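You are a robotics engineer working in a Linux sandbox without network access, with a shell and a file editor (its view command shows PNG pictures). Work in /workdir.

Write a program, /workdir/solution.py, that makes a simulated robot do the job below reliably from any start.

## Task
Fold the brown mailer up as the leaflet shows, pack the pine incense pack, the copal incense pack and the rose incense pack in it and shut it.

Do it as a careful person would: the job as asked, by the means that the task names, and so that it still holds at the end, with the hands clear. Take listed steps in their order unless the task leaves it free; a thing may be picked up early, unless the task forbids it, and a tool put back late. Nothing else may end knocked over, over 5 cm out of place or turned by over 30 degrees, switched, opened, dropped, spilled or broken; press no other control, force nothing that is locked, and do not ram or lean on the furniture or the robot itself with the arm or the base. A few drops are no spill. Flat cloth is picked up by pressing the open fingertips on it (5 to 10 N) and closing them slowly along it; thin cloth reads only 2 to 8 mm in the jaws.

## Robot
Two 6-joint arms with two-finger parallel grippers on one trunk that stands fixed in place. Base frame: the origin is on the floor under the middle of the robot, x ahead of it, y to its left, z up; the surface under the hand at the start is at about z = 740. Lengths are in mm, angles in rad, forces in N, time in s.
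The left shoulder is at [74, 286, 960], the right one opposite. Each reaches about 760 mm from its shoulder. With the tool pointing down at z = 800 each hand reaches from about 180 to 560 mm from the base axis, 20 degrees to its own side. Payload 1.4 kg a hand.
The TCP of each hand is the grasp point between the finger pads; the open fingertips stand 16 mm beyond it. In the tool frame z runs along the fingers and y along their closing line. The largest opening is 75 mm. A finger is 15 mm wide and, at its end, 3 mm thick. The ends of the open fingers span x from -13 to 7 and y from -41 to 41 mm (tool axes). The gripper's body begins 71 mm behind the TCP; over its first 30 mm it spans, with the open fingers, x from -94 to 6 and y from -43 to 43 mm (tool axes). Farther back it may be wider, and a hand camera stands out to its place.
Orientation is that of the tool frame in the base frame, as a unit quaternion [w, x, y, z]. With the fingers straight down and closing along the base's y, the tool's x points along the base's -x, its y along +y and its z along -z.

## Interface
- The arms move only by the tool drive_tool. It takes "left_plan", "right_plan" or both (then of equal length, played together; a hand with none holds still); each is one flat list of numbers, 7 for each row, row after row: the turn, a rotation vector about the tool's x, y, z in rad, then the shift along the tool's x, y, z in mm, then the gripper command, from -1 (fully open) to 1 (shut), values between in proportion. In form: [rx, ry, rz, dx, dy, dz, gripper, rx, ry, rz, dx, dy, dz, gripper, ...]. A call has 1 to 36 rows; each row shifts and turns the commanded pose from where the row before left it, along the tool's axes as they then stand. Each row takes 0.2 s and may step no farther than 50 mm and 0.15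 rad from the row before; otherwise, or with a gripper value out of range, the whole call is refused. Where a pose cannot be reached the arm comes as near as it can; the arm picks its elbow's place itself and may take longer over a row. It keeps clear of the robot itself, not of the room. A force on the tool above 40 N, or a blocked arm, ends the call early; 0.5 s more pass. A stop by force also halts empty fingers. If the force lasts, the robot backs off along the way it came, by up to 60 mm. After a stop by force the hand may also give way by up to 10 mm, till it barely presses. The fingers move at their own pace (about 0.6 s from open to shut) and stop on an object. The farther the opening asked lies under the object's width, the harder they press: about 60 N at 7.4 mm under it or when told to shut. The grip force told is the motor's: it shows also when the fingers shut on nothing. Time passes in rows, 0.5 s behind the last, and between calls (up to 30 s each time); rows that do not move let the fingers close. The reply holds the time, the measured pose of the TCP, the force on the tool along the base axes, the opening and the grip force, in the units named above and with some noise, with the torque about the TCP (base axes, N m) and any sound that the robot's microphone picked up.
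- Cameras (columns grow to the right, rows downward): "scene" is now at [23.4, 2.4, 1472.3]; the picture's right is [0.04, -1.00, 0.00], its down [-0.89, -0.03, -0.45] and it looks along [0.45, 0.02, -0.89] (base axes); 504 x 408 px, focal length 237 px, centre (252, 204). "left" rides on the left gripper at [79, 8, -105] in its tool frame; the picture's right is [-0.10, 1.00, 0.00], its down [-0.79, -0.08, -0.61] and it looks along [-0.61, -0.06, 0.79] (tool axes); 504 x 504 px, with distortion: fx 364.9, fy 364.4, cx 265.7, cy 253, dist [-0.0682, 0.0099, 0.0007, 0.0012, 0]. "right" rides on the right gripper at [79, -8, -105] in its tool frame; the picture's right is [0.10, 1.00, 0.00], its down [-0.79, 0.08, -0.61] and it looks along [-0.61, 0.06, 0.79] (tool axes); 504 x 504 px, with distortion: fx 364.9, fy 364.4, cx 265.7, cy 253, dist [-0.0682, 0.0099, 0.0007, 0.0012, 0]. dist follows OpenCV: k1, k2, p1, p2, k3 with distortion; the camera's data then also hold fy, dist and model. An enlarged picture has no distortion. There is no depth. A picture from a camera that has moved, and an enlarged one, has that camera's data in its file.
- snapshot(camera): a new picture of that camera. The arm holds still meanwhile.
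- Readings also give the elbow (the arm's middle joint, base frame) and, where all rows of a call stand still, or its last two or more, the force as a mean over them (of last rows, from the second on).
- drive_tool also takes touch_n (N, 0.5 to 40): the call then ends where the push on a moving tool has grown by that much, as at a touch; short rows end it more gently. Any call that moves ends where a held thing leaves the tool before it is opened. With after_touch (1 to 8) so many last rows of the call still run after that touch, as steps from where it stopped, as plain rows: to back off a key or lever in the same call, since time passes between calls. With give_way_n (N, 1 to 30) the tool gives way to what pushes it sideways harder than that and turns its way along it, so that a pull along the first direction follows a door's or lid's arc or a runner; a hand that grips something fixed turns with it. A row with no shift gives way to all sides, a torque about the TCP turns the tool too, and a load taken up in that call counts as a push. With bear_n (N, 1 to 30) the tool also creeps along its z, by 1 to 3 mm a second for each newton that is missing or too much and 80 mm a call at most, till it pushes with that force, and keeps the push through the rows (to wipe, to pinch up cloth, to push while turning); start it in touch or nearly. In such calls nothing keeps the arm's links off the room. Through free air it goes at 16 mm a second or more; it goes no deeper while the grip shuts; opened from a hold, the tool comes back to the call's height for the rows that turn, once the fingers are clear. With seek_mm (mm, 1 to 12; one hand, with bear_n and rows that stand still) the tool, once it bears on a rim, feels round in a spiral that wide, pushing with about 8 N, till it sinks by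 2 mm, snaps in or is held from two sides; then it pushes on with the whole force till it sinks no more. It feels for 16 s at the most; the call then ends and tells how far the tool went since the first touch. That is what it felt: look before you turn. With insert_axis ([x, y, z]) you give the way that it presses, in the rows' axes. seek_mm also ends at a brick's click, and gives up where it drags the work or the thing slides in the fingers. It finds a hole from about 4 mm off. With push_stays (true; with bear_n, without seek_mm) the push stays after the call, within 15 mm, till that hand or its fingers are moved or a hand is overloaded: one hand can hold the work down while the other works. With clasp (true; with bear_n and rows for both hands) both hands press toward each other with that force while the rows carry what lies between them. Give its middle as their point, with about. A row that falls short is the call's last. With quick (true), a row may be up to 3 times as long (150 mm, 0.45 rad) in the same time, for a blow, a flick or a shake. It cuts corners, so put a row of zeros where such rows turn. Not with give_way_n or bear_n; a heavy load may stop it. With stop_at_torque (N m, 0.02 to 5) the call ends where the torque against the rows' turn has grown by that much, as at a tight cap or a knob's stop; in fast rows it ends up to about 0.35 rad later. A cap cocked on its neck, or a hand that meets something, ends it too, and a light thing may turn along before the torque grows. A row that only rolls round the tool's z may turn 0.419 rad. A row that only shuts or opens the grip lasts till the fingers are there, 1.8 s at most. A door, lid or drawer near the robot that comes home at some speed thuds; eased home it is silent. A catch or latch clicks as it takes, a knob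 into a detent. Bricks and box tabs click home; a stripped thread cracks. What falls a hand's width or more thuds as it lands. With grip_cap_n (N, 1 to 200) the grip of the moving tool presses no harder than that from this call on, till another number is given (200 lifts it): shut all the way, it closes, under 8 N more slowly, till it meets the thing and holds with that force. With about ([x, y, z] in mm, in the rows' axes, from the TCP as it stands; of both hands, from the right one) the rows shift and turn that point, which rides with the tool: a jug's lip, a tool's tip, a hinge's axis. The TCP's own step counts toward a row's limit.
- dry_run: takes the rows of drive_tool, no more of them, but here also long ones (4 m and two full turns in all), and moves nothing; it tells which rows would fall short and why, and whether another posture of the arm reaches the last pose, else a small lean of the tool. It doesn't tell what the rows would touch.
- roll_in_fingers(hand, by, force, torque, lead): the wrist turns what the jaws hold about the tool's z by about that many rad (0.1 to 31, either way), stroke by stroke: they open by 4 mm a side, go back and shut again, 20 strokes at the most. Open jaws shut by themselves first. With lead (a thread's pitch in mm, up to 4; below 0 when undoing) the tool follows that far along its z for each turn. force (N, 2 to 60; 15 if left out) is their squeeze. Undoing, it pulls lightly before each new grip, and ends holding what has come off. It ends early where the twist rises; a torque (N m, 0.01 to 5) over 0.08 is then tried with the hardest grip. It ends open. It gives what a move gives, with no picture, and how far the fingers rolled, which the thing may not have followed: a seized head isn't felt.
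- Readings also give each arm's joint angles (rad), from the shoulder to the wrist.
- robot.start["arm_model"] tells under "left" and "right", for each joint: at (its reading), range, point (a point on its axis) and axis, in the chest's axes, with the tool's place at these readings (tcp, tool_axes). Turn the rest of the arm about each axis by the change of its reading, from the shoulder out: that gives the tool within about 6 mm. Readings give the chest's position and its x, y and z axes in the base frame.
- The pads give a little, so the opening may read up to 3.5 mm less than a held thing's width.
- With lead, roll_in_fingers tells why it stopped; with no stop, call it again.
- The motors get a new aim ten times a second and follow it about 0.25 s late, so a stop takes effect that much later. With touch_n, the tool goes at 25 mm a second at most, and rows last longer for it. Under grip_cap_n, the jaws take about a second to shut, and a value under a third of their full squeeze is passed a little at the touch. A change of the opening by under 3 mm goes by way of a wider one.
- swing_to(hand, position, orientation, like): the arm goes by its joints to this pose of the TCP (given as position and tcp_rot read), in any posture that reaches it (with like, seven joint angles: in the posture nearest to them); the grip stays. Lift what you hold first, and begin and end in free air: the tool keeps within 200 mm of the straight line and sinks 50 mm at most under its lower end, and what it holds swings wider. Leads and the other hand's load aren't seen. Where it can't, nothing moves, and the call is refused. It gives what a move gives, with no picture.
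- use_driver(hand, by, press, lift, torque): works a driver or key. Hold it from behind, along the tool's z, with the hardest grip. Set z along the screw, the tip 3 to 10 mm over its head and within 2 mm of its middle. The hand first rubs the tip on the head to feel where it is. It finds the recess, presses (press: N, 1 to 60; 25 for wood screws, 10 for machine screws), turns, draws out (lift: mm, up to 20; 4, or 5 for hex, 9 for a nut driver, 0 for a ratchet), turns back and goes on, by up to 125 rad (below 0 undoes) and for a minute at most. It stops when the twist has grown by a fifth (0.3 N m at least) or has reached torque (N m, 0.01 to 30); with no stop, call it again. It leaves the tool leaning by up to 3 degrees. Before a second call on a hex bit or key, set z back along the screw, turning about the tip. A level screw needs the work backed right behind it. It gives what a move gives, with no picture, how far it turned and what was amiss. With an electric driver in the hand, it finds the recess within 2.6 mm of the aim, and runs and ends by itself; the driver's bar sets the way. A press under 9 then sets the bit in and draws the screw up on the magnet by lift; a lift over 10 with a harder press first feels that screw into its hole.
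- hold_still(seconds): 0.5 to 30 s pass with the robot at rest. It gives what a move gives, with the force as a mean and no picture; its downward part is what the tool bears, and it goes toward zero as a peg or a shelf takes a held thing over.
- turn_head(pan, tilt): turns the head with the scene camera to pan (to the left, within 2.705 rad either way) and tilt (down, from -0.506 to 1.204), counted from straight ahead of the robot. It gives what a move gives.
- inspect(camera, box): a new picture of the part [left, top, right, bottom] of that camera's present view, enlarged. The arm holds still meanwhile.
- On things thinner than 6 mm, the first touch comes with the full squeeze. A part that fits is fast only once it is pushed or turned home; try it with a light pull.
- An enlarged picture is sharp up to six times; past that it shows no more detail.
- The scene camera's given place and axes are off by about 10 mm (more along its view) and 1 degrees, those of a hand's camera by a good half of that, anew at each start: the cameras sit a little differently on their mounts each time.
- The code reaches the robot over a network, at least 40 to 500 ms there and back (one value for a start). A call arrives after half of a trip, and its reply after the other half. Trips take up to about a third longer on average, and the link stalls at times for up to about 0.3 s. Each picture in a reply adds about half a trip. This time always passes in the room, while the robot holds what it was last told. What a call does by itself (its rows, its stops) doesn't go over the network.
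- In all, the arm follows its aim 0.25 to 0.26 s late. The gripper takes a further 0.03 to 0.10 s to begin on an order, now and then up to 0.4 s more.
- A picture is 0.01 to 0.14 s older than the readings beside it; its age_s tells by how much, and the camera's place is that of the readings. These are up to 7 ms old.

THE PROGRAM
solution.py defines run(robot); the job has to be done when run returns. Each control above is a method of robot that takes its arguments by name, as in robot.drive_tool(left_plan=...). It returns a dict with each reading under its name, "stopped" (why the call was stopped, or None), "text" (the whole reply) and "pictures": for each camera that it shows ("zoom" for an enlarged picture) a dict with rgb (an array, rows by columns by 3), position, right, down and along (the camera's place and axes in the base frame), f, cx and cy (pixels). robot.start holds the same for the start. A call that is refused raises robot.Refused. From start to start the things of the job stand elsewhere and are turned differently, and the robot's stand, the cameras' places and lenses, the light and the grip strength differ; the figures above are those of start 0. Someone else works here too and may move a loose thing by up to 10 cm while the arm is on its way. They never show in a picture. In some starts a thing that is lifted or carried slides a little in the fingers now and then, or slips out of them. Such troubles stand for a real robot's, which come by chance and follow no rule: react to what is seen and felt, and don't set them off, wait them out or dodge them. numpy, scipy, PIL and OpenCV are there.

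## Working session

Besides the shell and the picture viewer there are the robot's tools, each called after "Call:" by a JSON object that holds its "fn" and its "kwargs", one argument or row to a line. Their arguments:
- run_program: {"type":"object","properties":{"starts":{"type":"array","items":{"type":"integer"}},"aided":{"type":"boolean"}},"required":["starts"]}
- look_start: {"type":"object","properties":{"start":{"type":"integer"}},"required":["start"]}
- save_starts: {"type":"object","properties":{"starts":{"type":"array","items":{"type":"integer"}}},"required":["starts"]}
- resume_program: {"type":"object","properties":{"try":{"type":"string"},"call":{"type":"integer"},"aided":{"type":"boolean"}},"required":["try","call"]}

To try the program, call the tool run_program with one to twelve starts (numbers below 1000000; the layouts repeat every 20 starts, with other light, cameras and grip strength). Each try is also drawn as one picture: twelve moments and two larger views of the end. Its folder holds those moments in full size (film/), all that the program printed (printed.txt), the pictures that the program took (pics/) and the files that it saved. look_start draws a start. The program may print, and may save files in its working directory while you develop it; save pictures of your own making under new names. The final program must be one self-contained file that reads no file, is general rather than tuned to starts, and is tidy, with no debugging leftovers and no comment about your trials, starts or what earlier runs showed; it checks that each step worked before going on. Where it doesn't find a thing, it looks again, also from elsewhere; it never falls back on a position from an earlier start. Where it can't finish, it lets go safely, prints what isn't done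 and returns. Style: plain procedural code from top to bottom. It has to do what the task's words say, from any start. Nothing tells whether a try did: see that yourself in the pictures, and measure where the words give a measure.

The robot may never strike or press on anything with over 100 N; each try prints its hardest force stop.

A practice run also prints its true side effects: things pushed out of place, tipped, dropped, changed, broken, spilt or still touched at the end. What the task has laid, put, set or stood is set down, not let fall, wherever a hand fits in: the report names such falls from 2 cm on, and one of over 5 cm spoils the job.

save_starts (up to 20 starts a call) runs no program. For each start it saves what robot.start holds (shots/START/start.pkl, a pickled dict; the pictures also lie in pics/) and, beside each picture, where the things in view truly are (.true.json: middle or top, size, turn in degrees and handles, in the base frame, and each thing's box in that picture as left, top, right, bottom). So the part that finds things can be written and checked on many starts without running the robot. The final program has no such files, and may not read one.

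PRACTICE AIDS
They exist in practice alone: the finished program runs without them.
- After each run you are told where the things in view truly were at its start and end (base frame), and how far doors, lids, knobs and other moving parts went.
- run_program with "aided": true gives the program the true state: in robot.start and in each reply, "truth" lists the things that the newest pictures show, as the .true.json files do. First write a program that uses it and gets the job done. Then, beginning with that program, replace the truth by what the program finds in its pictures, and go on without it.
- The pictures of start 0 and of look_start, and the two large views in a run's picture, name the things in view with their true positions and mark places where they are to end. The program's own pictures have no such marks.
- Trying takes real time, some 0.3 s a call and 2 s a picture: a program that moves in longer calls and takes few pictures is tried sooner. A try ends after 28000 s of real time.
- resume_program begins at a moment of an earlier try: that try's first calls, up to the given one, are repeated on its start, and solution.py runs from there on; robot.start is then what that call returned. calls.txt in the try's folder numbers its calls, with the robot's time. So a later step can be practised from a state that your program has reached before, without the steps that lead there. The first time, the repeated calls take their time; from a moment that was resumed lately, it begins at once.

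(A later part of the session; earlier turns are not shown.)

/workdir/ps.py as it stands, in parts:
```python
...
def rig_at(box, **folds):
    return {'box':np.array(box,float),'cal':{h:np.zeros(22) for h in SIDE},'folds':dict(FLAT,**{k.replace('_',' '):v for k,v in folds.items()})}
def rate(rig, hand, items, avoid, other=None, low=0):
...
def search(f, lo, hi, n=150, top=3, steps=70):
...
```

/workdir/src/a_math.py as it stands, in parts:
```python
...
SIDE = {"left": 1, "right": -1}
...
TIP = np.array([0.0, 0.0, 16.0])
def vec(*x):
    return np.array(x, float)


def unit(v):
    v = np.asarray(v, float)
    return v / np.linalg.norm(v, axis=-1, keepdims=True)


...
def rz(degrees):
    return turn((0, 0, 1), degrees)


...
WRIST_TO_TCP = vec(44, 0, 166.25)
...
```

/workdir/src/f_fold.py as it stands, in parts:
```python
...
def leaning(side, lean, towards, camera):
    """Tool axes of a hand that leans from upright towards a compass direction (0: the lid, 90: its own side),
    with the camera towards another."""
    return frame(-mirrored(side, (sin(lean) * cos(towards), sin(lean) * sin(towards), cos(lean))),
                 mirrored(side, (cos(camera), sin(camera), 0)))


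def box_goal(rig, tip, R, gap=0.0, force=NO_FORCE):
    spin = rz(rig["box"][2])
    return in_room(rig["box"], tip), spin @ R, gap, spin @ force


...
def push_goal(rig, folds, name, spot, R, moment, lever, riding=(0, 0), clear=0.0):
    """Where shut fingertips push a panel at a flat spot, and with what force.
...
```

```bash
cd /workdir
cat > t.py <<'E'
from ps import *
T={s+"_"+n:90 for s in SIDE for n in ("outer","top","inner","front_ear","back_ear")}
for box in ((345,-10,-60),(345,-10,-80)):
    rig=rig_at(box,front=90,back=50,**T); f=rig['folds']; print(box)
    def pusher(x,angle,force):
        R = rz(-box[2])@leaning('right', *x[:3])
        return push_goal(rig, dict(f, back=angle), "back", (110, x[3]), R, force/0.7, 1), dict(f,back=angle)
    def P(x):
        o=rate(rig,'right',[pusher(x,42,0),pusher(x,60,4),pusher(x,77,28),pusher(x,90,28)],['lid','tuck','right wing','back'])
        g=pusher(x,77,28)[0]; w=g[0]-g[1]@(TIP+WRIST_TO_TCP); o['arm']=(75-np.linalg.norm(np.cross(w-g[0],unit(g[3]))))/2; o['pack']=99
        return o
    search(P,(60,60,0,-30),(88,130,360,30),n=120,steps=60)
    def F(x):
        g=box_goal(rig,(x[0],x[1],6),rz(-box[2])@leaning('left',*x[2:]),0.,vec(18,0,-24))
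        o=rate(rig,'left',[(g,dict(f,back=91))],['lid','tuck','left top','right top','front','left wing','right wing']); o['table']=o['pack']=99
        w=g[0]-g[1]@(TIP+WRIST_TO_TCP); o['arm']=(75-np.linalg.norm(np.cross(w-g[0],unit(g[3]))))/2
        return o
    search(F,(34,-20,20,60,0),(38,20,50,180,360),n=120,steps=60)
E
python3 t.py
```

```text
(345, -10, -60)
-1 [ 79.  81. 205.   7.] {'plate': 98, 'reach': 2, 'table': -1, 'avoid': 4, 'arms': 99, 'pack': 99, 'arm': 0}
-1 [ 78.  80. 205.  -6.] {'plate': 88, 'reach': 4, 'table': 0, 'avoid': 4, 'arms': 99, 'pack': 99, 'arm': -1}
-1 [ 80.  84. 206. -22.] {'plate': 66, 'reach': 0, 'table': -1, 'avoid': 4, 'arms': 99, 'pack': 99, 'arm': 0}
5 [ 37.   5.  46. 120. 120.] {'plate': 56, 'reach': 98, 'table': 99, 'avoid': 5, 'arms': 99, 'pack': 99, 'arm': 31}
-1 [ 35.   5.  49.  97. 111.] {'plate': 99, 'reach': 99, 'table': 99, 'avoid': -1, 'arms': 99, 'pack': 99, 'arm': 8}
-3 [ 35. -17.  37.  83.  24.] {'plate': 77, 'reach': 14, 'table': 99, 'avoid': -3, 'arms': 99, 'pack': 99, 'arm': 23}
(345, -10, -80)
5 [ 83.  91. 176.  24.] {'plate': 89, 'reach': 11, 'table': 5, 'avoid': 5, 'arms': 99, 'pack': 99, 'arm': 5}
4 [ 83.  90. 142.  24.] {'plate': 94, 'reach': 8, 'table': 4, 'avoid': 5, 'arms': 99, 'pack': 99, 'arm': 4}
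5 [ 83.  92. 179.  -2.] {'plate': 63, 'reach': 11, 'table': 5, 'avoid': 5, 'arms': 99, 'pack': 99, 'arm': 5}
3 [ 36.  14.  47. 109. 110.] {'plate': 62, 'reach': 99, 'table': 99, 'avoid': 3, 'arms': 99, 'pack': 99, 'arm': 28}
-3 [ 36.  -1.  46. 127. 134.] {'plate': 31, 'reach': 93, 'table': 99, 'avoid': -3, 'arms': 99, 'pack': 99, 'arm': 15}
-2 [ 37.   1.  33. 112.  23.] {'plate': 29, 'reach': 30, 'table': 99, 'avoid': -2, 'arms': 99, 'pack': 99, 'arm': 4}
```

```bash
cd /workdir && ls -la . src runs | head -150
```

```text
.:
total 192
drwxr-xr-x  9 agent agent  4096 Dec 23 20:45 .
drwxr-xr-x 22 root  root   4096 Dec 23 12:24 ..
drwxr-xr-x  2 agent agent  4096 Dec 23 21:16 __pycache__
-rw-r--r--  1 agent agent  1976 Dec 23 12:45 cal0.py
-rw-r--r--  1 agent agent  2005 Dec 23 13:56 clr.py
-rw-r--r--  1 agent agent  2224 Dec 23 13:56 clrfit.py
-rw-r--r--  1 agent agent   546 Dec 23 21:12 e.py
-rw-r--r--  1 agent agent  9097 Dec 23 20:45 fake.py
-rw-r--r--  1 agent agent   949 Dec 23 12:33 geo.py
-rw-r--r--  1 agent agent  1782 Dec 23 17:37 hs.py
-rw-r--r--  1 agent agent  2306 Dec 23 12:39 k0.py
-rw-r--r--  1 agent agent   670 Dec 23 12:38 kin.py
-rw-r--r--  1 agent agent   791 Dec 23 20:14 lg.py
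-rwxr-xr-x  1 agent agent   107 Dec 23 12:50 mk.sh
-rw-r--r--  1 agent agent   762 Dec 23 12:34 mont.py
drwxr-xr-x  2 agent agent  4096 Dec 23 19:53 pics
-rw-r--r--  1 agent agent  1880 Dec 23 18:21 ps.py
-rw-r--r--  1 agent agent  1508 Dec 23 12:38 rect.py
drwxr-xr-x 85 agent agent  4096 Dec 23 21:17 runs
drwxr-xr-x 22 agent agent  4096 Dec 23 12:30 shots
-rw-r--r--  1 agent agent 61085 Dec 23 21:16 solution.py
drwxr-xr-x  2 agent agent  4096 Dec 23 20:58 src
drwxr-xr-x  3 agent agent  4096 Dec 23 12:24 start0
drwxr-xr-x  2 agent agent  4096 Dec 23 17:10 state
-rw-r--r--  1 agent agent  1186 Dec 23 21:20 t.py
-rw-r--r--  1 agent agent   573 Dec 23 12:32 tab.py
-rw-r--r--  1 agent agent  4296 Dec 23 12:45 vis0.py
-rw-r--r--  1 agent agent  1378 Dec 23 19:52 vt.py

runs:
total 340
drwxr-xr-x 85 agent agent 4096 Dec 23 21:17 .
drwxr-xr-x  9 agent agent 4096 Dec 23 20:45 ..
drwxr-xr-x  3 agent agent 4096 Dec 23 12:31 002_start1
drwxr-xr-x  4 agent agent 4096 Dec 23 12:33 003_start3
drwxr-xr-x  4 agent agent 4096 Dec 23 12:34 004_start3
drwxr-xr-x  4 agent agent 4096 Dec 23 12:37 005_start3
drwxr-xr-x  4 agent agent 4096 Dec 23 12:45 006_start0
drwxr-xr-x  4 agent agent 4096 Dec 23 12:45 006_start3
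drwxr-xr-x  4 agent agent 4096 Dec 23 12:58 007_start0
drwxr-xr-x  4 agent agent 4096 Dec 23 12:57 007_start3
drwxr-xr-x  4 agent agent 4096 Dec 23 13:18 008_start3
drwxr-xr-x  3 agent agent 4096 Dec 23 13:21 009_start3
drwxr-xr-x  4 agent agent 4096 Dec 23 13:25 010_start3
drwxr-xr-x  4 agent agent 4096 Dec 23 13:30 011_start3
drwxr-xr-x  4 agent agent 4096 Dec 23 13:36 012_start3
drwxr-xr-x  3 agent agent 4096 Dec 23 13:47 013_start3
drwxr-xr-x  3 agent agent 4096 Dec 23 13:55 014_start3
drwxr-xr-x  3 agent agent 4096 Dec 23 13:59 015_start3
drwxr-xr-x  3 agent agent 4096 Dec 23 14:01 016_start3
drwxr-xr-x  4 agent agent 4096 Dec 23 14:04 017_start3
drwxr-xr-x  4 agent agent 4096 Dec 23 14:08 018_start3
drwxr-xr-x  4 agent agent 4096 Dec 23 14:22 019_start3
drwxr-xr-x  4 agent agent 4096 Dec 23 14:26 020_start3
drwxr-xr-x  4 agent agent 4096 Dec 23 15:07 021_start3
drwxr-xr-x  4 agent agent 4096 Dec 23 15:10 022_start3
drwxr-xr-x  4 agent agent 4096 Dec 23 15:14 023_start3
drwxr-xr-x  4 agent agent 4096 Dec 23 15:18 024_start3
drwxr-xr-x  4 agent agent 4096 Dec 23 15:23 025_start3
drwxr-xr-x  4 agent agent 4096 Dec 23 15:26 026_start3
drwxr-xr-x  4 agent agent 4096 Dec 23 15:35 027_start3
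drwxr-xr-x  4 agent agent 4096 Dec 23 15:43 028_start3
drwxr-xr-x  4 agent agent 4096 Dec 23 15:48 029_start3
drwxr-xr-x  4 agent agent 4096 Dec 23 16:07 030_start3
drwxr-xr-x  4 agent agent 4096 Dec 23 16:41 031_start1
drwxr-xr-x  4 agent agent 4096 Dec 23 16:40 031_start12
drwxr-xr-x  4 agent agent 4096 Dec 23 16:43 031_start13
drwxr-xr-x  4 agent agent 4096 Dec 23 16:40 031_start14
drwxr-xr-x  4 agent agent 4096 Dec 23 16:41 031_start17
drwxr-xr-x  4 agent agent 4096 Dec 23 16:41 031_start2
drwxr-xr-x  4 agent agent 4096 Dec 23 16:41 031_start3
drwxr-xr-x  4 agent agent 4096 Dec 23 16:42 031_start4
drwxr-xr-x  4 agent agent 4096 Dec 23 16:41 031_start5
drwxr-xr-x  4 agent agent 4096 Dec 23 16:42 031_start6
drwxr-xr-x  4 agent agent 4096 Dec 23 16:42 031_start7
drwxr-xr-x  4 agent agent 4096 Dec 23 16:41 031_start9
drwxr-xr-x  4 agent agent 4096 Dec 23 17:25 032_start3
drwxr-xr-x  4 agent agent 4096 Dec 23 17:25 032_start4
drwxr-xr-x  4 agent agent 4096 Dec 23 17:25 032_start7
drwxr-xr-x  4 agent agent 4096 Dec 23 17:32 033_start3
drwxr-xr-x  4 agent agent 4096 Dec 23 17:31 033_start4
drwxr-xr-x  4 agent agent 4096 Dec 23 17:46 034_start3
drwxr-xr-x  4 agent agent 4096 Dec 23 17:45 034_start4
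drwxr-xr-x  4 agent agent 4096 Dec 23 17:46 034_start7
drwxr-xr-x  4 agent agent 4096 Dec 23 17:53 035_start3
drwxr-xr-x  4 agent agent 4096 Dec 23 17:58 035_start4
drwxr-xr-x  4 agent agent 4096 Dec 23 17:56 035_start6
drwxr-xr-x  4 agent agent 4096 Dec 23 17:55 035_start7
drwxr-xr-x  4 agent agent 4096 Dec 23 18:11 036_start3
drwxr-xr-x  4 agent agent 4096 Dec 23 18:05 036_start4
drwxr-xr-x  4 agent agent 4096 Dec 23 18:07 036_start7
drwxr-xr-x  4 agent agent 4096 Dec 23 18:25 037_start3
drwxr-xr-x  4 agent agent 4096 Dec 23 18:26 037_start4
drwxr-xr-x  4 agent agent 4096 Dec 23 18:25 037_start7
drwxr-xr-x  4 agent agent 4096 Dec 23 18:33 038_start3
drwxr-xr-x  4 agent agent 4096 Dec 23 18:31 038_start4
drwxr-xr-x  4 agent agent 4096 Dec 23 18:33 038_start7
drwxr-xr-x  4 agent agent 4096 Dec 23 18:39 039_start3
drwxr-xr-x  4 agent agent 4096 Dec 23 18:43 040_start3
drwxr-xr-x  4 agent agent 4096 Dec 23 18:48 041_start3
drwxr-xr-x  4 agent agent 4096 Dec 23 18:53 042_start3
drwxr-xr-x  4 agent agent 4096 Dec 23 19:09 043_start3
drwxr-xr-x  4 agent agent 4096 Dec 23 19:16 044_start3
drwxr-xr-x  4 agent agent 4096 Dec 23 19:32 045_start3
drwxr-xr-x  4 agent agent 4096 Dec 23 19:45 046_start3
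drwxr-xr-x  4 agent agent 4096 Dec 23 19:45 046_start7
drwxr-xr-x  4 agent agent 4096 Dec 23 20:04 047_start3
drwxr-xr-x  4 agent agent 4096 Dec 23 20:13 048_start3
drwxr-xr-x  4 agent agent 4096 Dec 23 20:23 049_start3
drwxr-xr-x  4 agent agent 4096 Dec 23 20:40 050_start3
drwxr-xr-x  4 agent agent 4096 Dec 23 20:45 051_start3
drwxr-xr-x  4 agent agent 4096 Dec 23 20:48 052_start3
drwxr-xr-x  4 agent agent 4096 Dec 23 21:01 053_start3
drwxr-xr-x  4 agent agent 4096 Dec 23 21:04 054_start3
drwxr-xr-x  4 agent agent 4096 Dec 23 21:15 055_start3
drwxr-xr-x  4 agent agent 4096 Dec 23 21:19 056_start3

src:
total 80
drwxr-xr-x 2 agent agent  4096 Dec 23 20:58 .
drwxr-xr-x 9 agent agent  4096 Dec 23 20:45 ..
-rw-r--r-- 1 agent agent  4511 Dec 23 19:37 a_math.py
-rw-r--r-- 1 agent agent 11157 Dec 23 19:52 b_see.py
-rw-r--r-- 1 agent agent 11627 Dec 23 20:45 c_arm.py
-rw-r--r-- 1 agent agent  4088 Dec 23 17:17 d_cal.py
-rw-r--r-- 1 agent agent  6426 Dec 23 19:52 dev.py
-rw-r--r-- 1 agent agent  4738 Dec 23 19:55 e_track.py
-rw-r--r-- 1 agent agent 17992 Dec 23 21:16 f_fold.py
```

```bash
cd /workdir && wc -l src/*.py && cat src/a_math.py src/c_arm.py
```

```text
  140 src/a_math.py
  235 src/b_see.py
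  261 src/c_arm.py
   83 src/d_cal.py
  114 src/dev.py
   95 src/e_track.py
  387 src/f_fold.py
 1315 total
"""Fold a roll-end mailer with two arms, pack three incense packs in it and shut it."""
import re

import cv2
import numpy as np
from scipy.ndimage import map_coordinates
from scipy.optimize import least_squares
from scipy.spatial.transform import Rotation

# ---------------------------------------------------------------- geometry (mm, degrees)

TABLE = 740.0
SIDE = {"left": 1, "right": -1}
OTHER = {"left": "right", "right": "left"}
DOWN = np.diag([-1.0, 1.0, -1.0])
TIP = np.array([0.0, 0.0, 16.0])


def vec(*x):
    return np.array(x, float)


def unit(v):
    v = np.asarray(v, float)
    return v / np.linalg.norm(v, axis=-1, keepdims=True)


def rot(w):
    return cv2.Rodrigues(np.asarray(w, float))[0]


def rotvec(R):
    return Rotation.from_matrix(R).as_rotvec()


def turn(axis, degrees):
    return rot(unit(axis) * np.radians(degrees))


def rx(degrees):
    return turn((1, 0, 0), degrees)


def ry(degrees):
    return turn((0, 1, 0), degrees)


def rz(degrees):
    return turn((0, 0, 1), degrees)


def cos(degrees):
    return np.cos(np.radians(degrees))


def sin(degrees):
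    return np.sin(np.radians(degrees))


def frame(z, x):
    """Tool axes with the fingers along z and the camera side towards x."""
    z = unit(z)
    x = unit(np.asarray(x, float) - z * (z @ x))
    return np.c_[x, np.cross(z, x), z]


# ---------------------------------------------------------------- arm kinematics

JOINT_POINT = np.array([[0, 0, 0], [20, 0, 0], [20, 0, 264], [-40, 0, 509], [-79.5, 0, 583], [-40, 0, 583]])
JOINT_AXIS = np.array([[0, 0, 1], [0, 1, 0], [0, 1, 0], [0, 1, 0], [1, 0, 0], [0, 0, 1]], float)
JOINT_LOW = vec(-2.58, -1.535, 0.035, -1.535, -1.535, -2.059)
JOINT_HIGH = vec(2.58, 2.059, 3.054, 1.535, 1.535, 2.059)
LINK_MASS = ((1, (20, 0, 132), 1.5), (2, (-35, 0, 385), 1.0), (3, (-60, 0, 560), 0.5),
             (4, (-45, 0, 590), 0.4), (5, (-40, 0, 660), 0.7))
WRIST_TO_TCP = vec(44, 0, 166.25)


def shoulder(hand):
    return vec(60, 300 * SIDE[hand], 960)


def joints_for(hand, p, R):
    """Joint angles (zero: arm straight up) for a TCP pose; beyond reach, the stretched arm."""
    w = p - R @ WRIST_TO_TCP - shoulder(hand)
    swing = np.arctan2(w[1], w[0])
    local = rot((0, 0, -swing)) @ R
    yaw = -np.arcsin(np.clip(local[1, 2], -1, 1))
    pitch = (np.arctan2(local[0, 2], local[2, 2]) + 0.5) % (2 * np.pi) - 0.5
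    rest = (rot((0, pitch, 0)) @ rot((yaw, 0, 0))).T @ local
    x = np.hypot(w[0], w[1]) - 20 - 74 * np.sin(pitch)
    z = w[2] - 74 * np.cos(pitch)
    upper, fore = 264, np.hypot(60, 245)
    bend = np.arccos(np.clip((x * x + z * z - upper ** 2 - fore ** 2) / (2 * upper * fore), -1, 1))
    lift = np.arctan2(x, z) - np.arctan2(fore * np.sin(bend), upper + fore * np.cos(bend))
    elbow = bend + np.arctan2(60, 245)
    return vec(swing, lift, elbow, pitch - lift - elbow, yaw, np.arctan2(rest[1, 0], rest[0, 0]))


def reach_margin(hand, p, R):
    """How far (rad) the nearest joint is from its end; the stretched elbow counts as an end."""
    q = joints_for(hand, p, R)
    return min((q - JOINT_LOW).min(), (JOINT_HIGH - q).min(), q[2] - 0.45)


# Balls (centre in tool axes from the fingertips, radius) that stand for the hand behind its fingers.
HAND_BALLS = np.array([(x, y, -102, 17) for x in (-8, -80) for y in (-30, 30)]
                      + [(85, 0, -129, 22), (-44, 0, -150, 32), (-44, 0, -185, 45)], float)


def room_margin(tip, R):
    """How far the hand is from the table and from the robot's own plate, which overhangs the table."""
    x, _, z = (tip + HAND_BALLS[:, :3] @ R.T).T
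    return (np.minimum(np.maximum(x - 162, z - 852), z - TABLE) - HAND_BALLS[:, 3]).min()


def links_at(hand, q):
    R, t, links = np.eye(3), shoulder(hand), []
    for point, axis, angle in zip(JOINT_POINT, JOINT_AXIS, q):
        step = rot(axis * angle)
        t = t + R @ (point - step @ point)
        R = R @ step
        links.append((R, t))
    return links


def tool_at(hand, q):
    R, t = links_at(hand, q)[-1]
    return t + R @ (JOINT_POINT[5] + WRIST_TO_TCP), R


def weight_torques(hand, q):
    links = links_at(hand, q)
    points = np.array([t + R @ p for (R, t), p in zip(links, JOINT_POINT)])
    axes = np.array([R @ a for (R, _), a in zip(links, JOINT_AXIS)])
    torque = np.zeros(6)
    for k, centre, mass in LINK_MASS:
        arm = links[k][1] + links[k][0] @ centre - points[:k + 1]
        torque[:k + 1] += 9.81e-3 * mass * (arm[:, 0] * axes[:k + 1, 1] - arm[:, 1] * axes[:k + 1, 0])
    return torque


# ---------------------------------------------------------------- where the arms truly are
# An arm's calibration: joint offsets [0:6], sag of joints 2 to 5 [6:10], turn [10:13] and shift [13:16]
# of its foot, turn [16:19] and shift [19:22] of its camera on the mount.

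CALIBRATION_SPREAD = np.r_[[0.05] * 6, 0.003, 0.004, 0.015, 0.015, 0.01, 0.01, 0.03, 20, 20, 5, [0.012] * 3, [6] * 3]
FINGER_CORNER = vec(6.0, 1.5, 15.5)


def camera_mount(hand):
    s = SIDE[hand]
    along = unit((-0.609, -0.0595 * s, 0.791))
    right = unit(np.cross((0, 0, -1), along) * (1, 1, 0))
    return vec(79, 8 * s, -105), np.c_[right, np.cross(along, right), along]


def joint_errors(hand, cal, q):
    return cal[:6] + np.r_[0, cal[6:10] * weight_torques(hand, q)[1:5], 0]


def true_pose(hand, cal, p, R):
    """The TCP's true pose for a pose as the motors read it."""
    q = joints_for(hand, p, R)
    p, R = tool_at(hand, q + joint_errors(hand, cal, q))
    foot = rot(cal[10:13])
    return foot @ (p - shoulder(hand)) + shoulder(hand) + cal[13:16], foot @ R


def motor_pose(hand, cal, p, R):
    """The pose to command so that the TCP truly is at p, R."""
    foot = rot(cal[10:13])
    q = joints_for(hand, foot.T @ (p - shoulder(hand) - cal[13:16]) + shoulder(hand), foot.T @ R)
    return tool_at(hand, q - joint_errors(hand, cal, q - joint_errors(hand, cal, q)))


def true_mount(hand, cal):
    place, axes = camera_mount(hand)
    return place + cal[19:22], rot(cal[16:19]) @ axes


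def true_view(hand, cal, view):
    """A hand camera's view with the camera where it truly is."""
    place, axes = camera_mount(hand)
    R = view["R"] @ axes.T
    R = rot(rotvec(R))
    p, R = true_pose(hand, cal, view["p"] - R @ place, R)
    place, axes = true_mount(hand, cal)
    return dict(view, p=p + R @ place, R=R @ axes)


def fingertip_pixels(views):
    """The two open fingertips, from pictures that show them before changing backgrounds."""
    bright = np.percentile([v["rgb"][..., 0] for v in views], 85, axis=0).astype(np.float32)
    fine = cv2.resize(bright, None, fx=4, fy=4, interpolation=cv2.INTER_CUBIC)
    level = (np.percentile(bright[120:260, 150:380], 70) + np.median(bright[330:400, 110:140])) / 2
    _, labels = cv2.connectedComponents((fine < level).astype(np.uint8))
    dark = (fine < level) & (labels == np.bincount(labels[1800:][labels[1800:] > 0]).argmax())
    tips = []
    for left, right in ((90, 265), (275, 470)):
        rows, columns = np.nonzero(dark[:, 4 * left:4 * right])
        top = rows.min()
        tips.append(((columns[(rows >= top + 6) & (rows <= top + 12)].mean() + 0.5) / 4 + left - 0.5, top / 4 - 0.5))
    return np.array(tips)


def sighting(view, box, edges, x):
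    """A camera pose measured on the blank, with the weights that its accuracy deserves."""
    seen = shifted(view, x)
    steps = np.diag([1e-4] * 3 + [0.03] * 3)
    base = edge_misses(seen, box, edges)
    slope = np.array([(edge_misses(shifted(seen, s), box, edges) - base) / s.max() for s in steps]).T
    spread = np.linalg.inv(slope.T @ slope / 0.6 ** 2) + np.diag([0.002] * 3 + [0.6] * 3) ** 2
    return seen["p"], seen["R"], np.linalg.cholesky(np.linalg.inv(spread)).T


def fit_arm(hand, cal, sightings, tips=None):
    """Calibration that explains the sightings [(view as read, place, axes, weights)] and the fingertips."""
    corners = np.array([FINGER_CORNER * (1, s, 1) + (0, 37.5 * s, 0) for s in (-1, 1)])

    def misses(cal):
        out = [cal / CALIBRATION_SPREAD]
        for view, p, R, weights in sightings:
            model = true_view(hand, cal, view)
            out.append(weights @ np.r_[rotvec(model["R"] @ R.T), model["p"] - p])
        if tips is not None:
            p, R = true_mount(hand, cal)
            out.append((project(dict(sightings[0][0], p=p, R=R), corners) - tips).ravel() / 0.4)
        return np.concatenate(out)

    fit = least_squares(misses, cal, x_scale=CALIBRATION_SPREAD, loss="soft_l1", f_scale=2.5, max_nfev=15)
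    return fit.x, fit.fun[22:]


# ---------------------------------------------------------------- moving
# A goal for a hand is (fingertip point, tool axes, opening, force that the tips exert), truly, in the room.

ROW_TIME = 0.2
JOINT_STIFFNESS = vec(80, 80, 80, 13, 13, 13)
NO_FORCE = np.zeros(3)


class Failed(Exception):
    """A step that could not be done."""


def new_rig(robot):
    rig = {"robot": robot, "read": robot.start, "head": view_of(robot.start["pictures"]["scene"]),
           "scene": np.zeros(6), "cal": {h: np.zeros(22) for h in SIDE}, "goal": {}, "aim": {}, "trim": {},
           "folds": dict(FLAT), "clicks": 0}
    for hand in SIDE:
        restart_from_here(rig, hand, 75.0)
    return rig


def read_pose(rig, hand):
    w, x, y, z = rig["read"][hand + "_tcp_rot"]
    return np.array(rig["read"][hand + "_position"], float), Rotation.from_quat((x, y, z, w)).as_matrix()


def tip_pose(rig, hand):
    """Where the fingertips are now."""
    p, R = true_pose(hand, rig["cal"][hand], *read_pose(rig, hand))
    return p + R @ TIP, R


def restart_from_here(rig, hand, gap):
    rig["aim"][hand], rig["trim"][hand] = read_pose(rig, hand), np.zeros(3)
    rig["goal"][hand] = (*tip_pose(rig, hand), gap, NO_FORCE)


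def command_for(rig, hand, goal):
    """The pose to command for a goal: the soft joints are led ahead by what the force bends them."""
    tip, R, _, force = goal
    p, R = motor_pose(hand, rig["cal"][hand], tip - R @ TIP, R)
    if not force.any():
        return p, R
    q = joints_for(hand, p, R)
    torque = [np.cross(p + R @ TIP - t - L @ point, force) @ L @ axis / 1000
              for (L, t), point, axis in zip(links_at(hand, q), JOINT_POINT, JOINT_AXIS)]
    return tool_at(hand, q + torque / JOINT_STIFFNESS)


def between(a, b, share):
    return (a[0] + (b[0] - a[0]) * share, a[1] @ rot(rotvec(a[1].T @ b[1]) * share),
            a[2] + (b[2] - a[2]) * share, a[3] + (b[3] - a[3]) * share)


def rows_needed(a, b, speed):
    way = np.linalg.norm(b[0] - a[0]) + 3 * np.linalg.norm(b[3] - a[3])
    return max(1, int(np.ceil(max(way / min(speed * ROW_TIME, 42),
                                  np.linalg.norm(rotvec(a[1].T @ b[1])) / min(speed / 700, 0.135),
                                  abs(b[2] - a[2]) / min(speed * ROW_TIME * 2, 25)) - 1e-6)))


def within_reach(hand, p, R):
    """A pose that the joints allow: the fingertips stay where they are asked, the hand leans if it must."""
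    q, low, high = joints_for(hand, p, R), np.maximum(JOINT_LOW, (-9, -9, 0.3, -9, -9, -9)) + 0.02, JOINT_HIGH - 0.02
    if ((q >= low) & (q <= high)).all():
        return p, R

    def misses(q):
        at, axes = tool_at(hand, q)
        return np.r_[at + axes @ TIP - p - R @ TIP, 25 * rotvec(axes @ R.T)]

    return tool_at(hand, least_squares(misses, np.clip(q, low + 1e-3, high - 1e-3), bounds=(low, high), max_nfev=20).x)


def aim_for(rig, hand, goal):
    p, R = command_for(rig, hand, goal)
    return *within_reach(hand, p + rig["trim"][hand], R), goal[2], NO_FORCE


def plan_for(rig, hand, steps):
    rows = []
    for goal, (p, R, gap, _) in steps:
        p0, R0 = rig["aim"][hand]
        rows += [*rotvec(R0.T @ R), *R0.T @ (p - p0), np.clip(1 - gap / 37.5, -1, 1)]
        rig["aim"][hand], rig["goal"][hand] = (p, R), goal
    return [float(x) for x in rows]


def steps_for(rig, speed, paths):
    """Each hand's path cut into rows: the goal and the pose to command for it."""
    steps = {hand: [(rig["goal"][hand], (*rig["aim"][hand], rig["goal"][hand][2], NO_FORCE))] for hand in paths}
    for k in range(max(len(path) for path in paths.values())):
        legs = {hand: (steps[hand][-1][0], path[min(k, len(path) - 1)]) for hand, path in paths.items()}
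        count = max(rows_needed(a, b, speed) for a, b in legs.values())
        for i in range(count):
            goals = {hand: between(a, b, (i + 1) / count) for hand, (a, b) in legs.items()}
            aims = {hand: (steps[hand][-1][1], aim_for(rig, hand, goal)) for hand, goal in goals.items()}
            parts = int(max(max(np.linalg.norm(b[0] - a[0]) / 49, np.linalg.norm(rotvec(a[1].T @ b[1])) / 0.148)
                            for a, b in aims.values())) + 1
            for hand, (a, b) in aims.items():
                steps[hand] += [(goals[hand], between(a, b, (j + 1) / parts)) for j in range(parts)]
    return {hand: rows[1:] for hand, rows in steps.items()}


def drive(rig, speed=120.0, pause=0, cap=None, **paths):
    """Lead one or both hands through lists of goals, in step, at no more than speed (mm/s)."""
    steps = {hand: rows + rows[-1:] * pause for hand, rows in steps_for(rig, speed, paths).items()}
    count = min(len(rows) for rows in steps.values())
    for first in range(0, count, 36):
        plans = {hand + "_plan": plan_for(rig, hand, rows[first:first + 36]) for hand, rows in steps.items()}
        rig["read"] = rig["robot"].drive_tool(**plans, **({"grip_cap_n": cap} if cap else {}))
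        rig["clicks"] += "heard: click" in rig["read"]["text"]
        stop = rig["read"]["stopped"] or ""
        if stop or "out of reach" in rig["read"]["text"]:
            row = re.search(r"row (\d+)", stop)
            done = min(first + int(row.group(1)) if row else count, count) - 1
            for hand in paths:
                restart_from_here(rig, hand, steps[hand][done][0][2])
            if "left the tool" not in stop:
                return False
            return drive(rig, speed, **{hand: [goal for goal, _ in rows[min(done + 1, count - 1):]] for hand, rows in steps.items()})
    return True


def grip(rig, hand, gap, cap=200):
    """Move the fingers alone, pressing no harder than cap (N); gives the opening."""
    tip, R, _, force = rig["goal"][hand]
    rig["goal"][hand] = tip, R, gap, force
    drive(rig, cap=cap, **{hand: [rig["goal"][hand]]})
    return rig["read"][hand + "_opening"]


def travel(rig, speed=220.0, pause=0, **goals):
    """A long way through free air: the tips go straight, the wrists turn as their joints allow."""
    paths = {}
    for hand, goal in goals.items():
        a, b = (joints_for(hand, g[0] - g[1] @ TIP, g[1]) for g in (rig["goal"][hand], goal))
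        steps = [between(rig["goal"][hand], goal, share) + (share,) for share in (1 / 3, 2 / 3)]
        paths[hand] = [(p, tool_at(hand, a + (b - a) * share)[1], gap, NO_FORCE) for p, _, gap, _, share in steps] + [goal]
        rig["trim"][hand] = np.zeros(3)
    return drive(rig, speed, pause, **paths)


def settle(rig, *hands):
    """In free air: take up most of what the soft joints leave between goal and reading."""
    for hand in hands:
        rig["trim"][hand] = rig["trim"][hand] + 0.6 * np.clip(rig["goal"][hand][0] - tip_pose(rig, hand)[0], -12, 12)
    drive(rig, **{hand: [rig["goal"][hand]] for hand in hands})


def look(rig, hand):
    return true_view(hand, rig["cal"][hand], view_of(rig["robot"].snapshot(camera=hand)["pictures"][hand]))


def look_down(rig, centre, half_width):
    """An enlarged view from the head of the place around a point."""
    whole = shifted(rig["head"], rig["scene"])
    x, y = project(whole, np.asarray(centre, float))
    w = half_width * whole["f"][0] / ((centre - whole["p"]) @ whole["R"][:, 2])
    w = min(w, 250)
    x, y = np.clip(x, w, 504 - w), np.clip(y, 0.81 * w, 408 - 0.81 * w)
    reply = rig["robot"].inspect(camera="scene", box=[int(x - w), int(y - 0.81 * w), int(x + w), int(y + 0.81 * w)])
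    return shifted(view_of(reply["pictures"]["zoom"]), rig["scene"])


def park_pose(hand):
    return vec(290, 430 * SIDE[hand], 960), rz(-30 * SIDE[hand]) @ DOWN, 75.0, NO_FORCE
```

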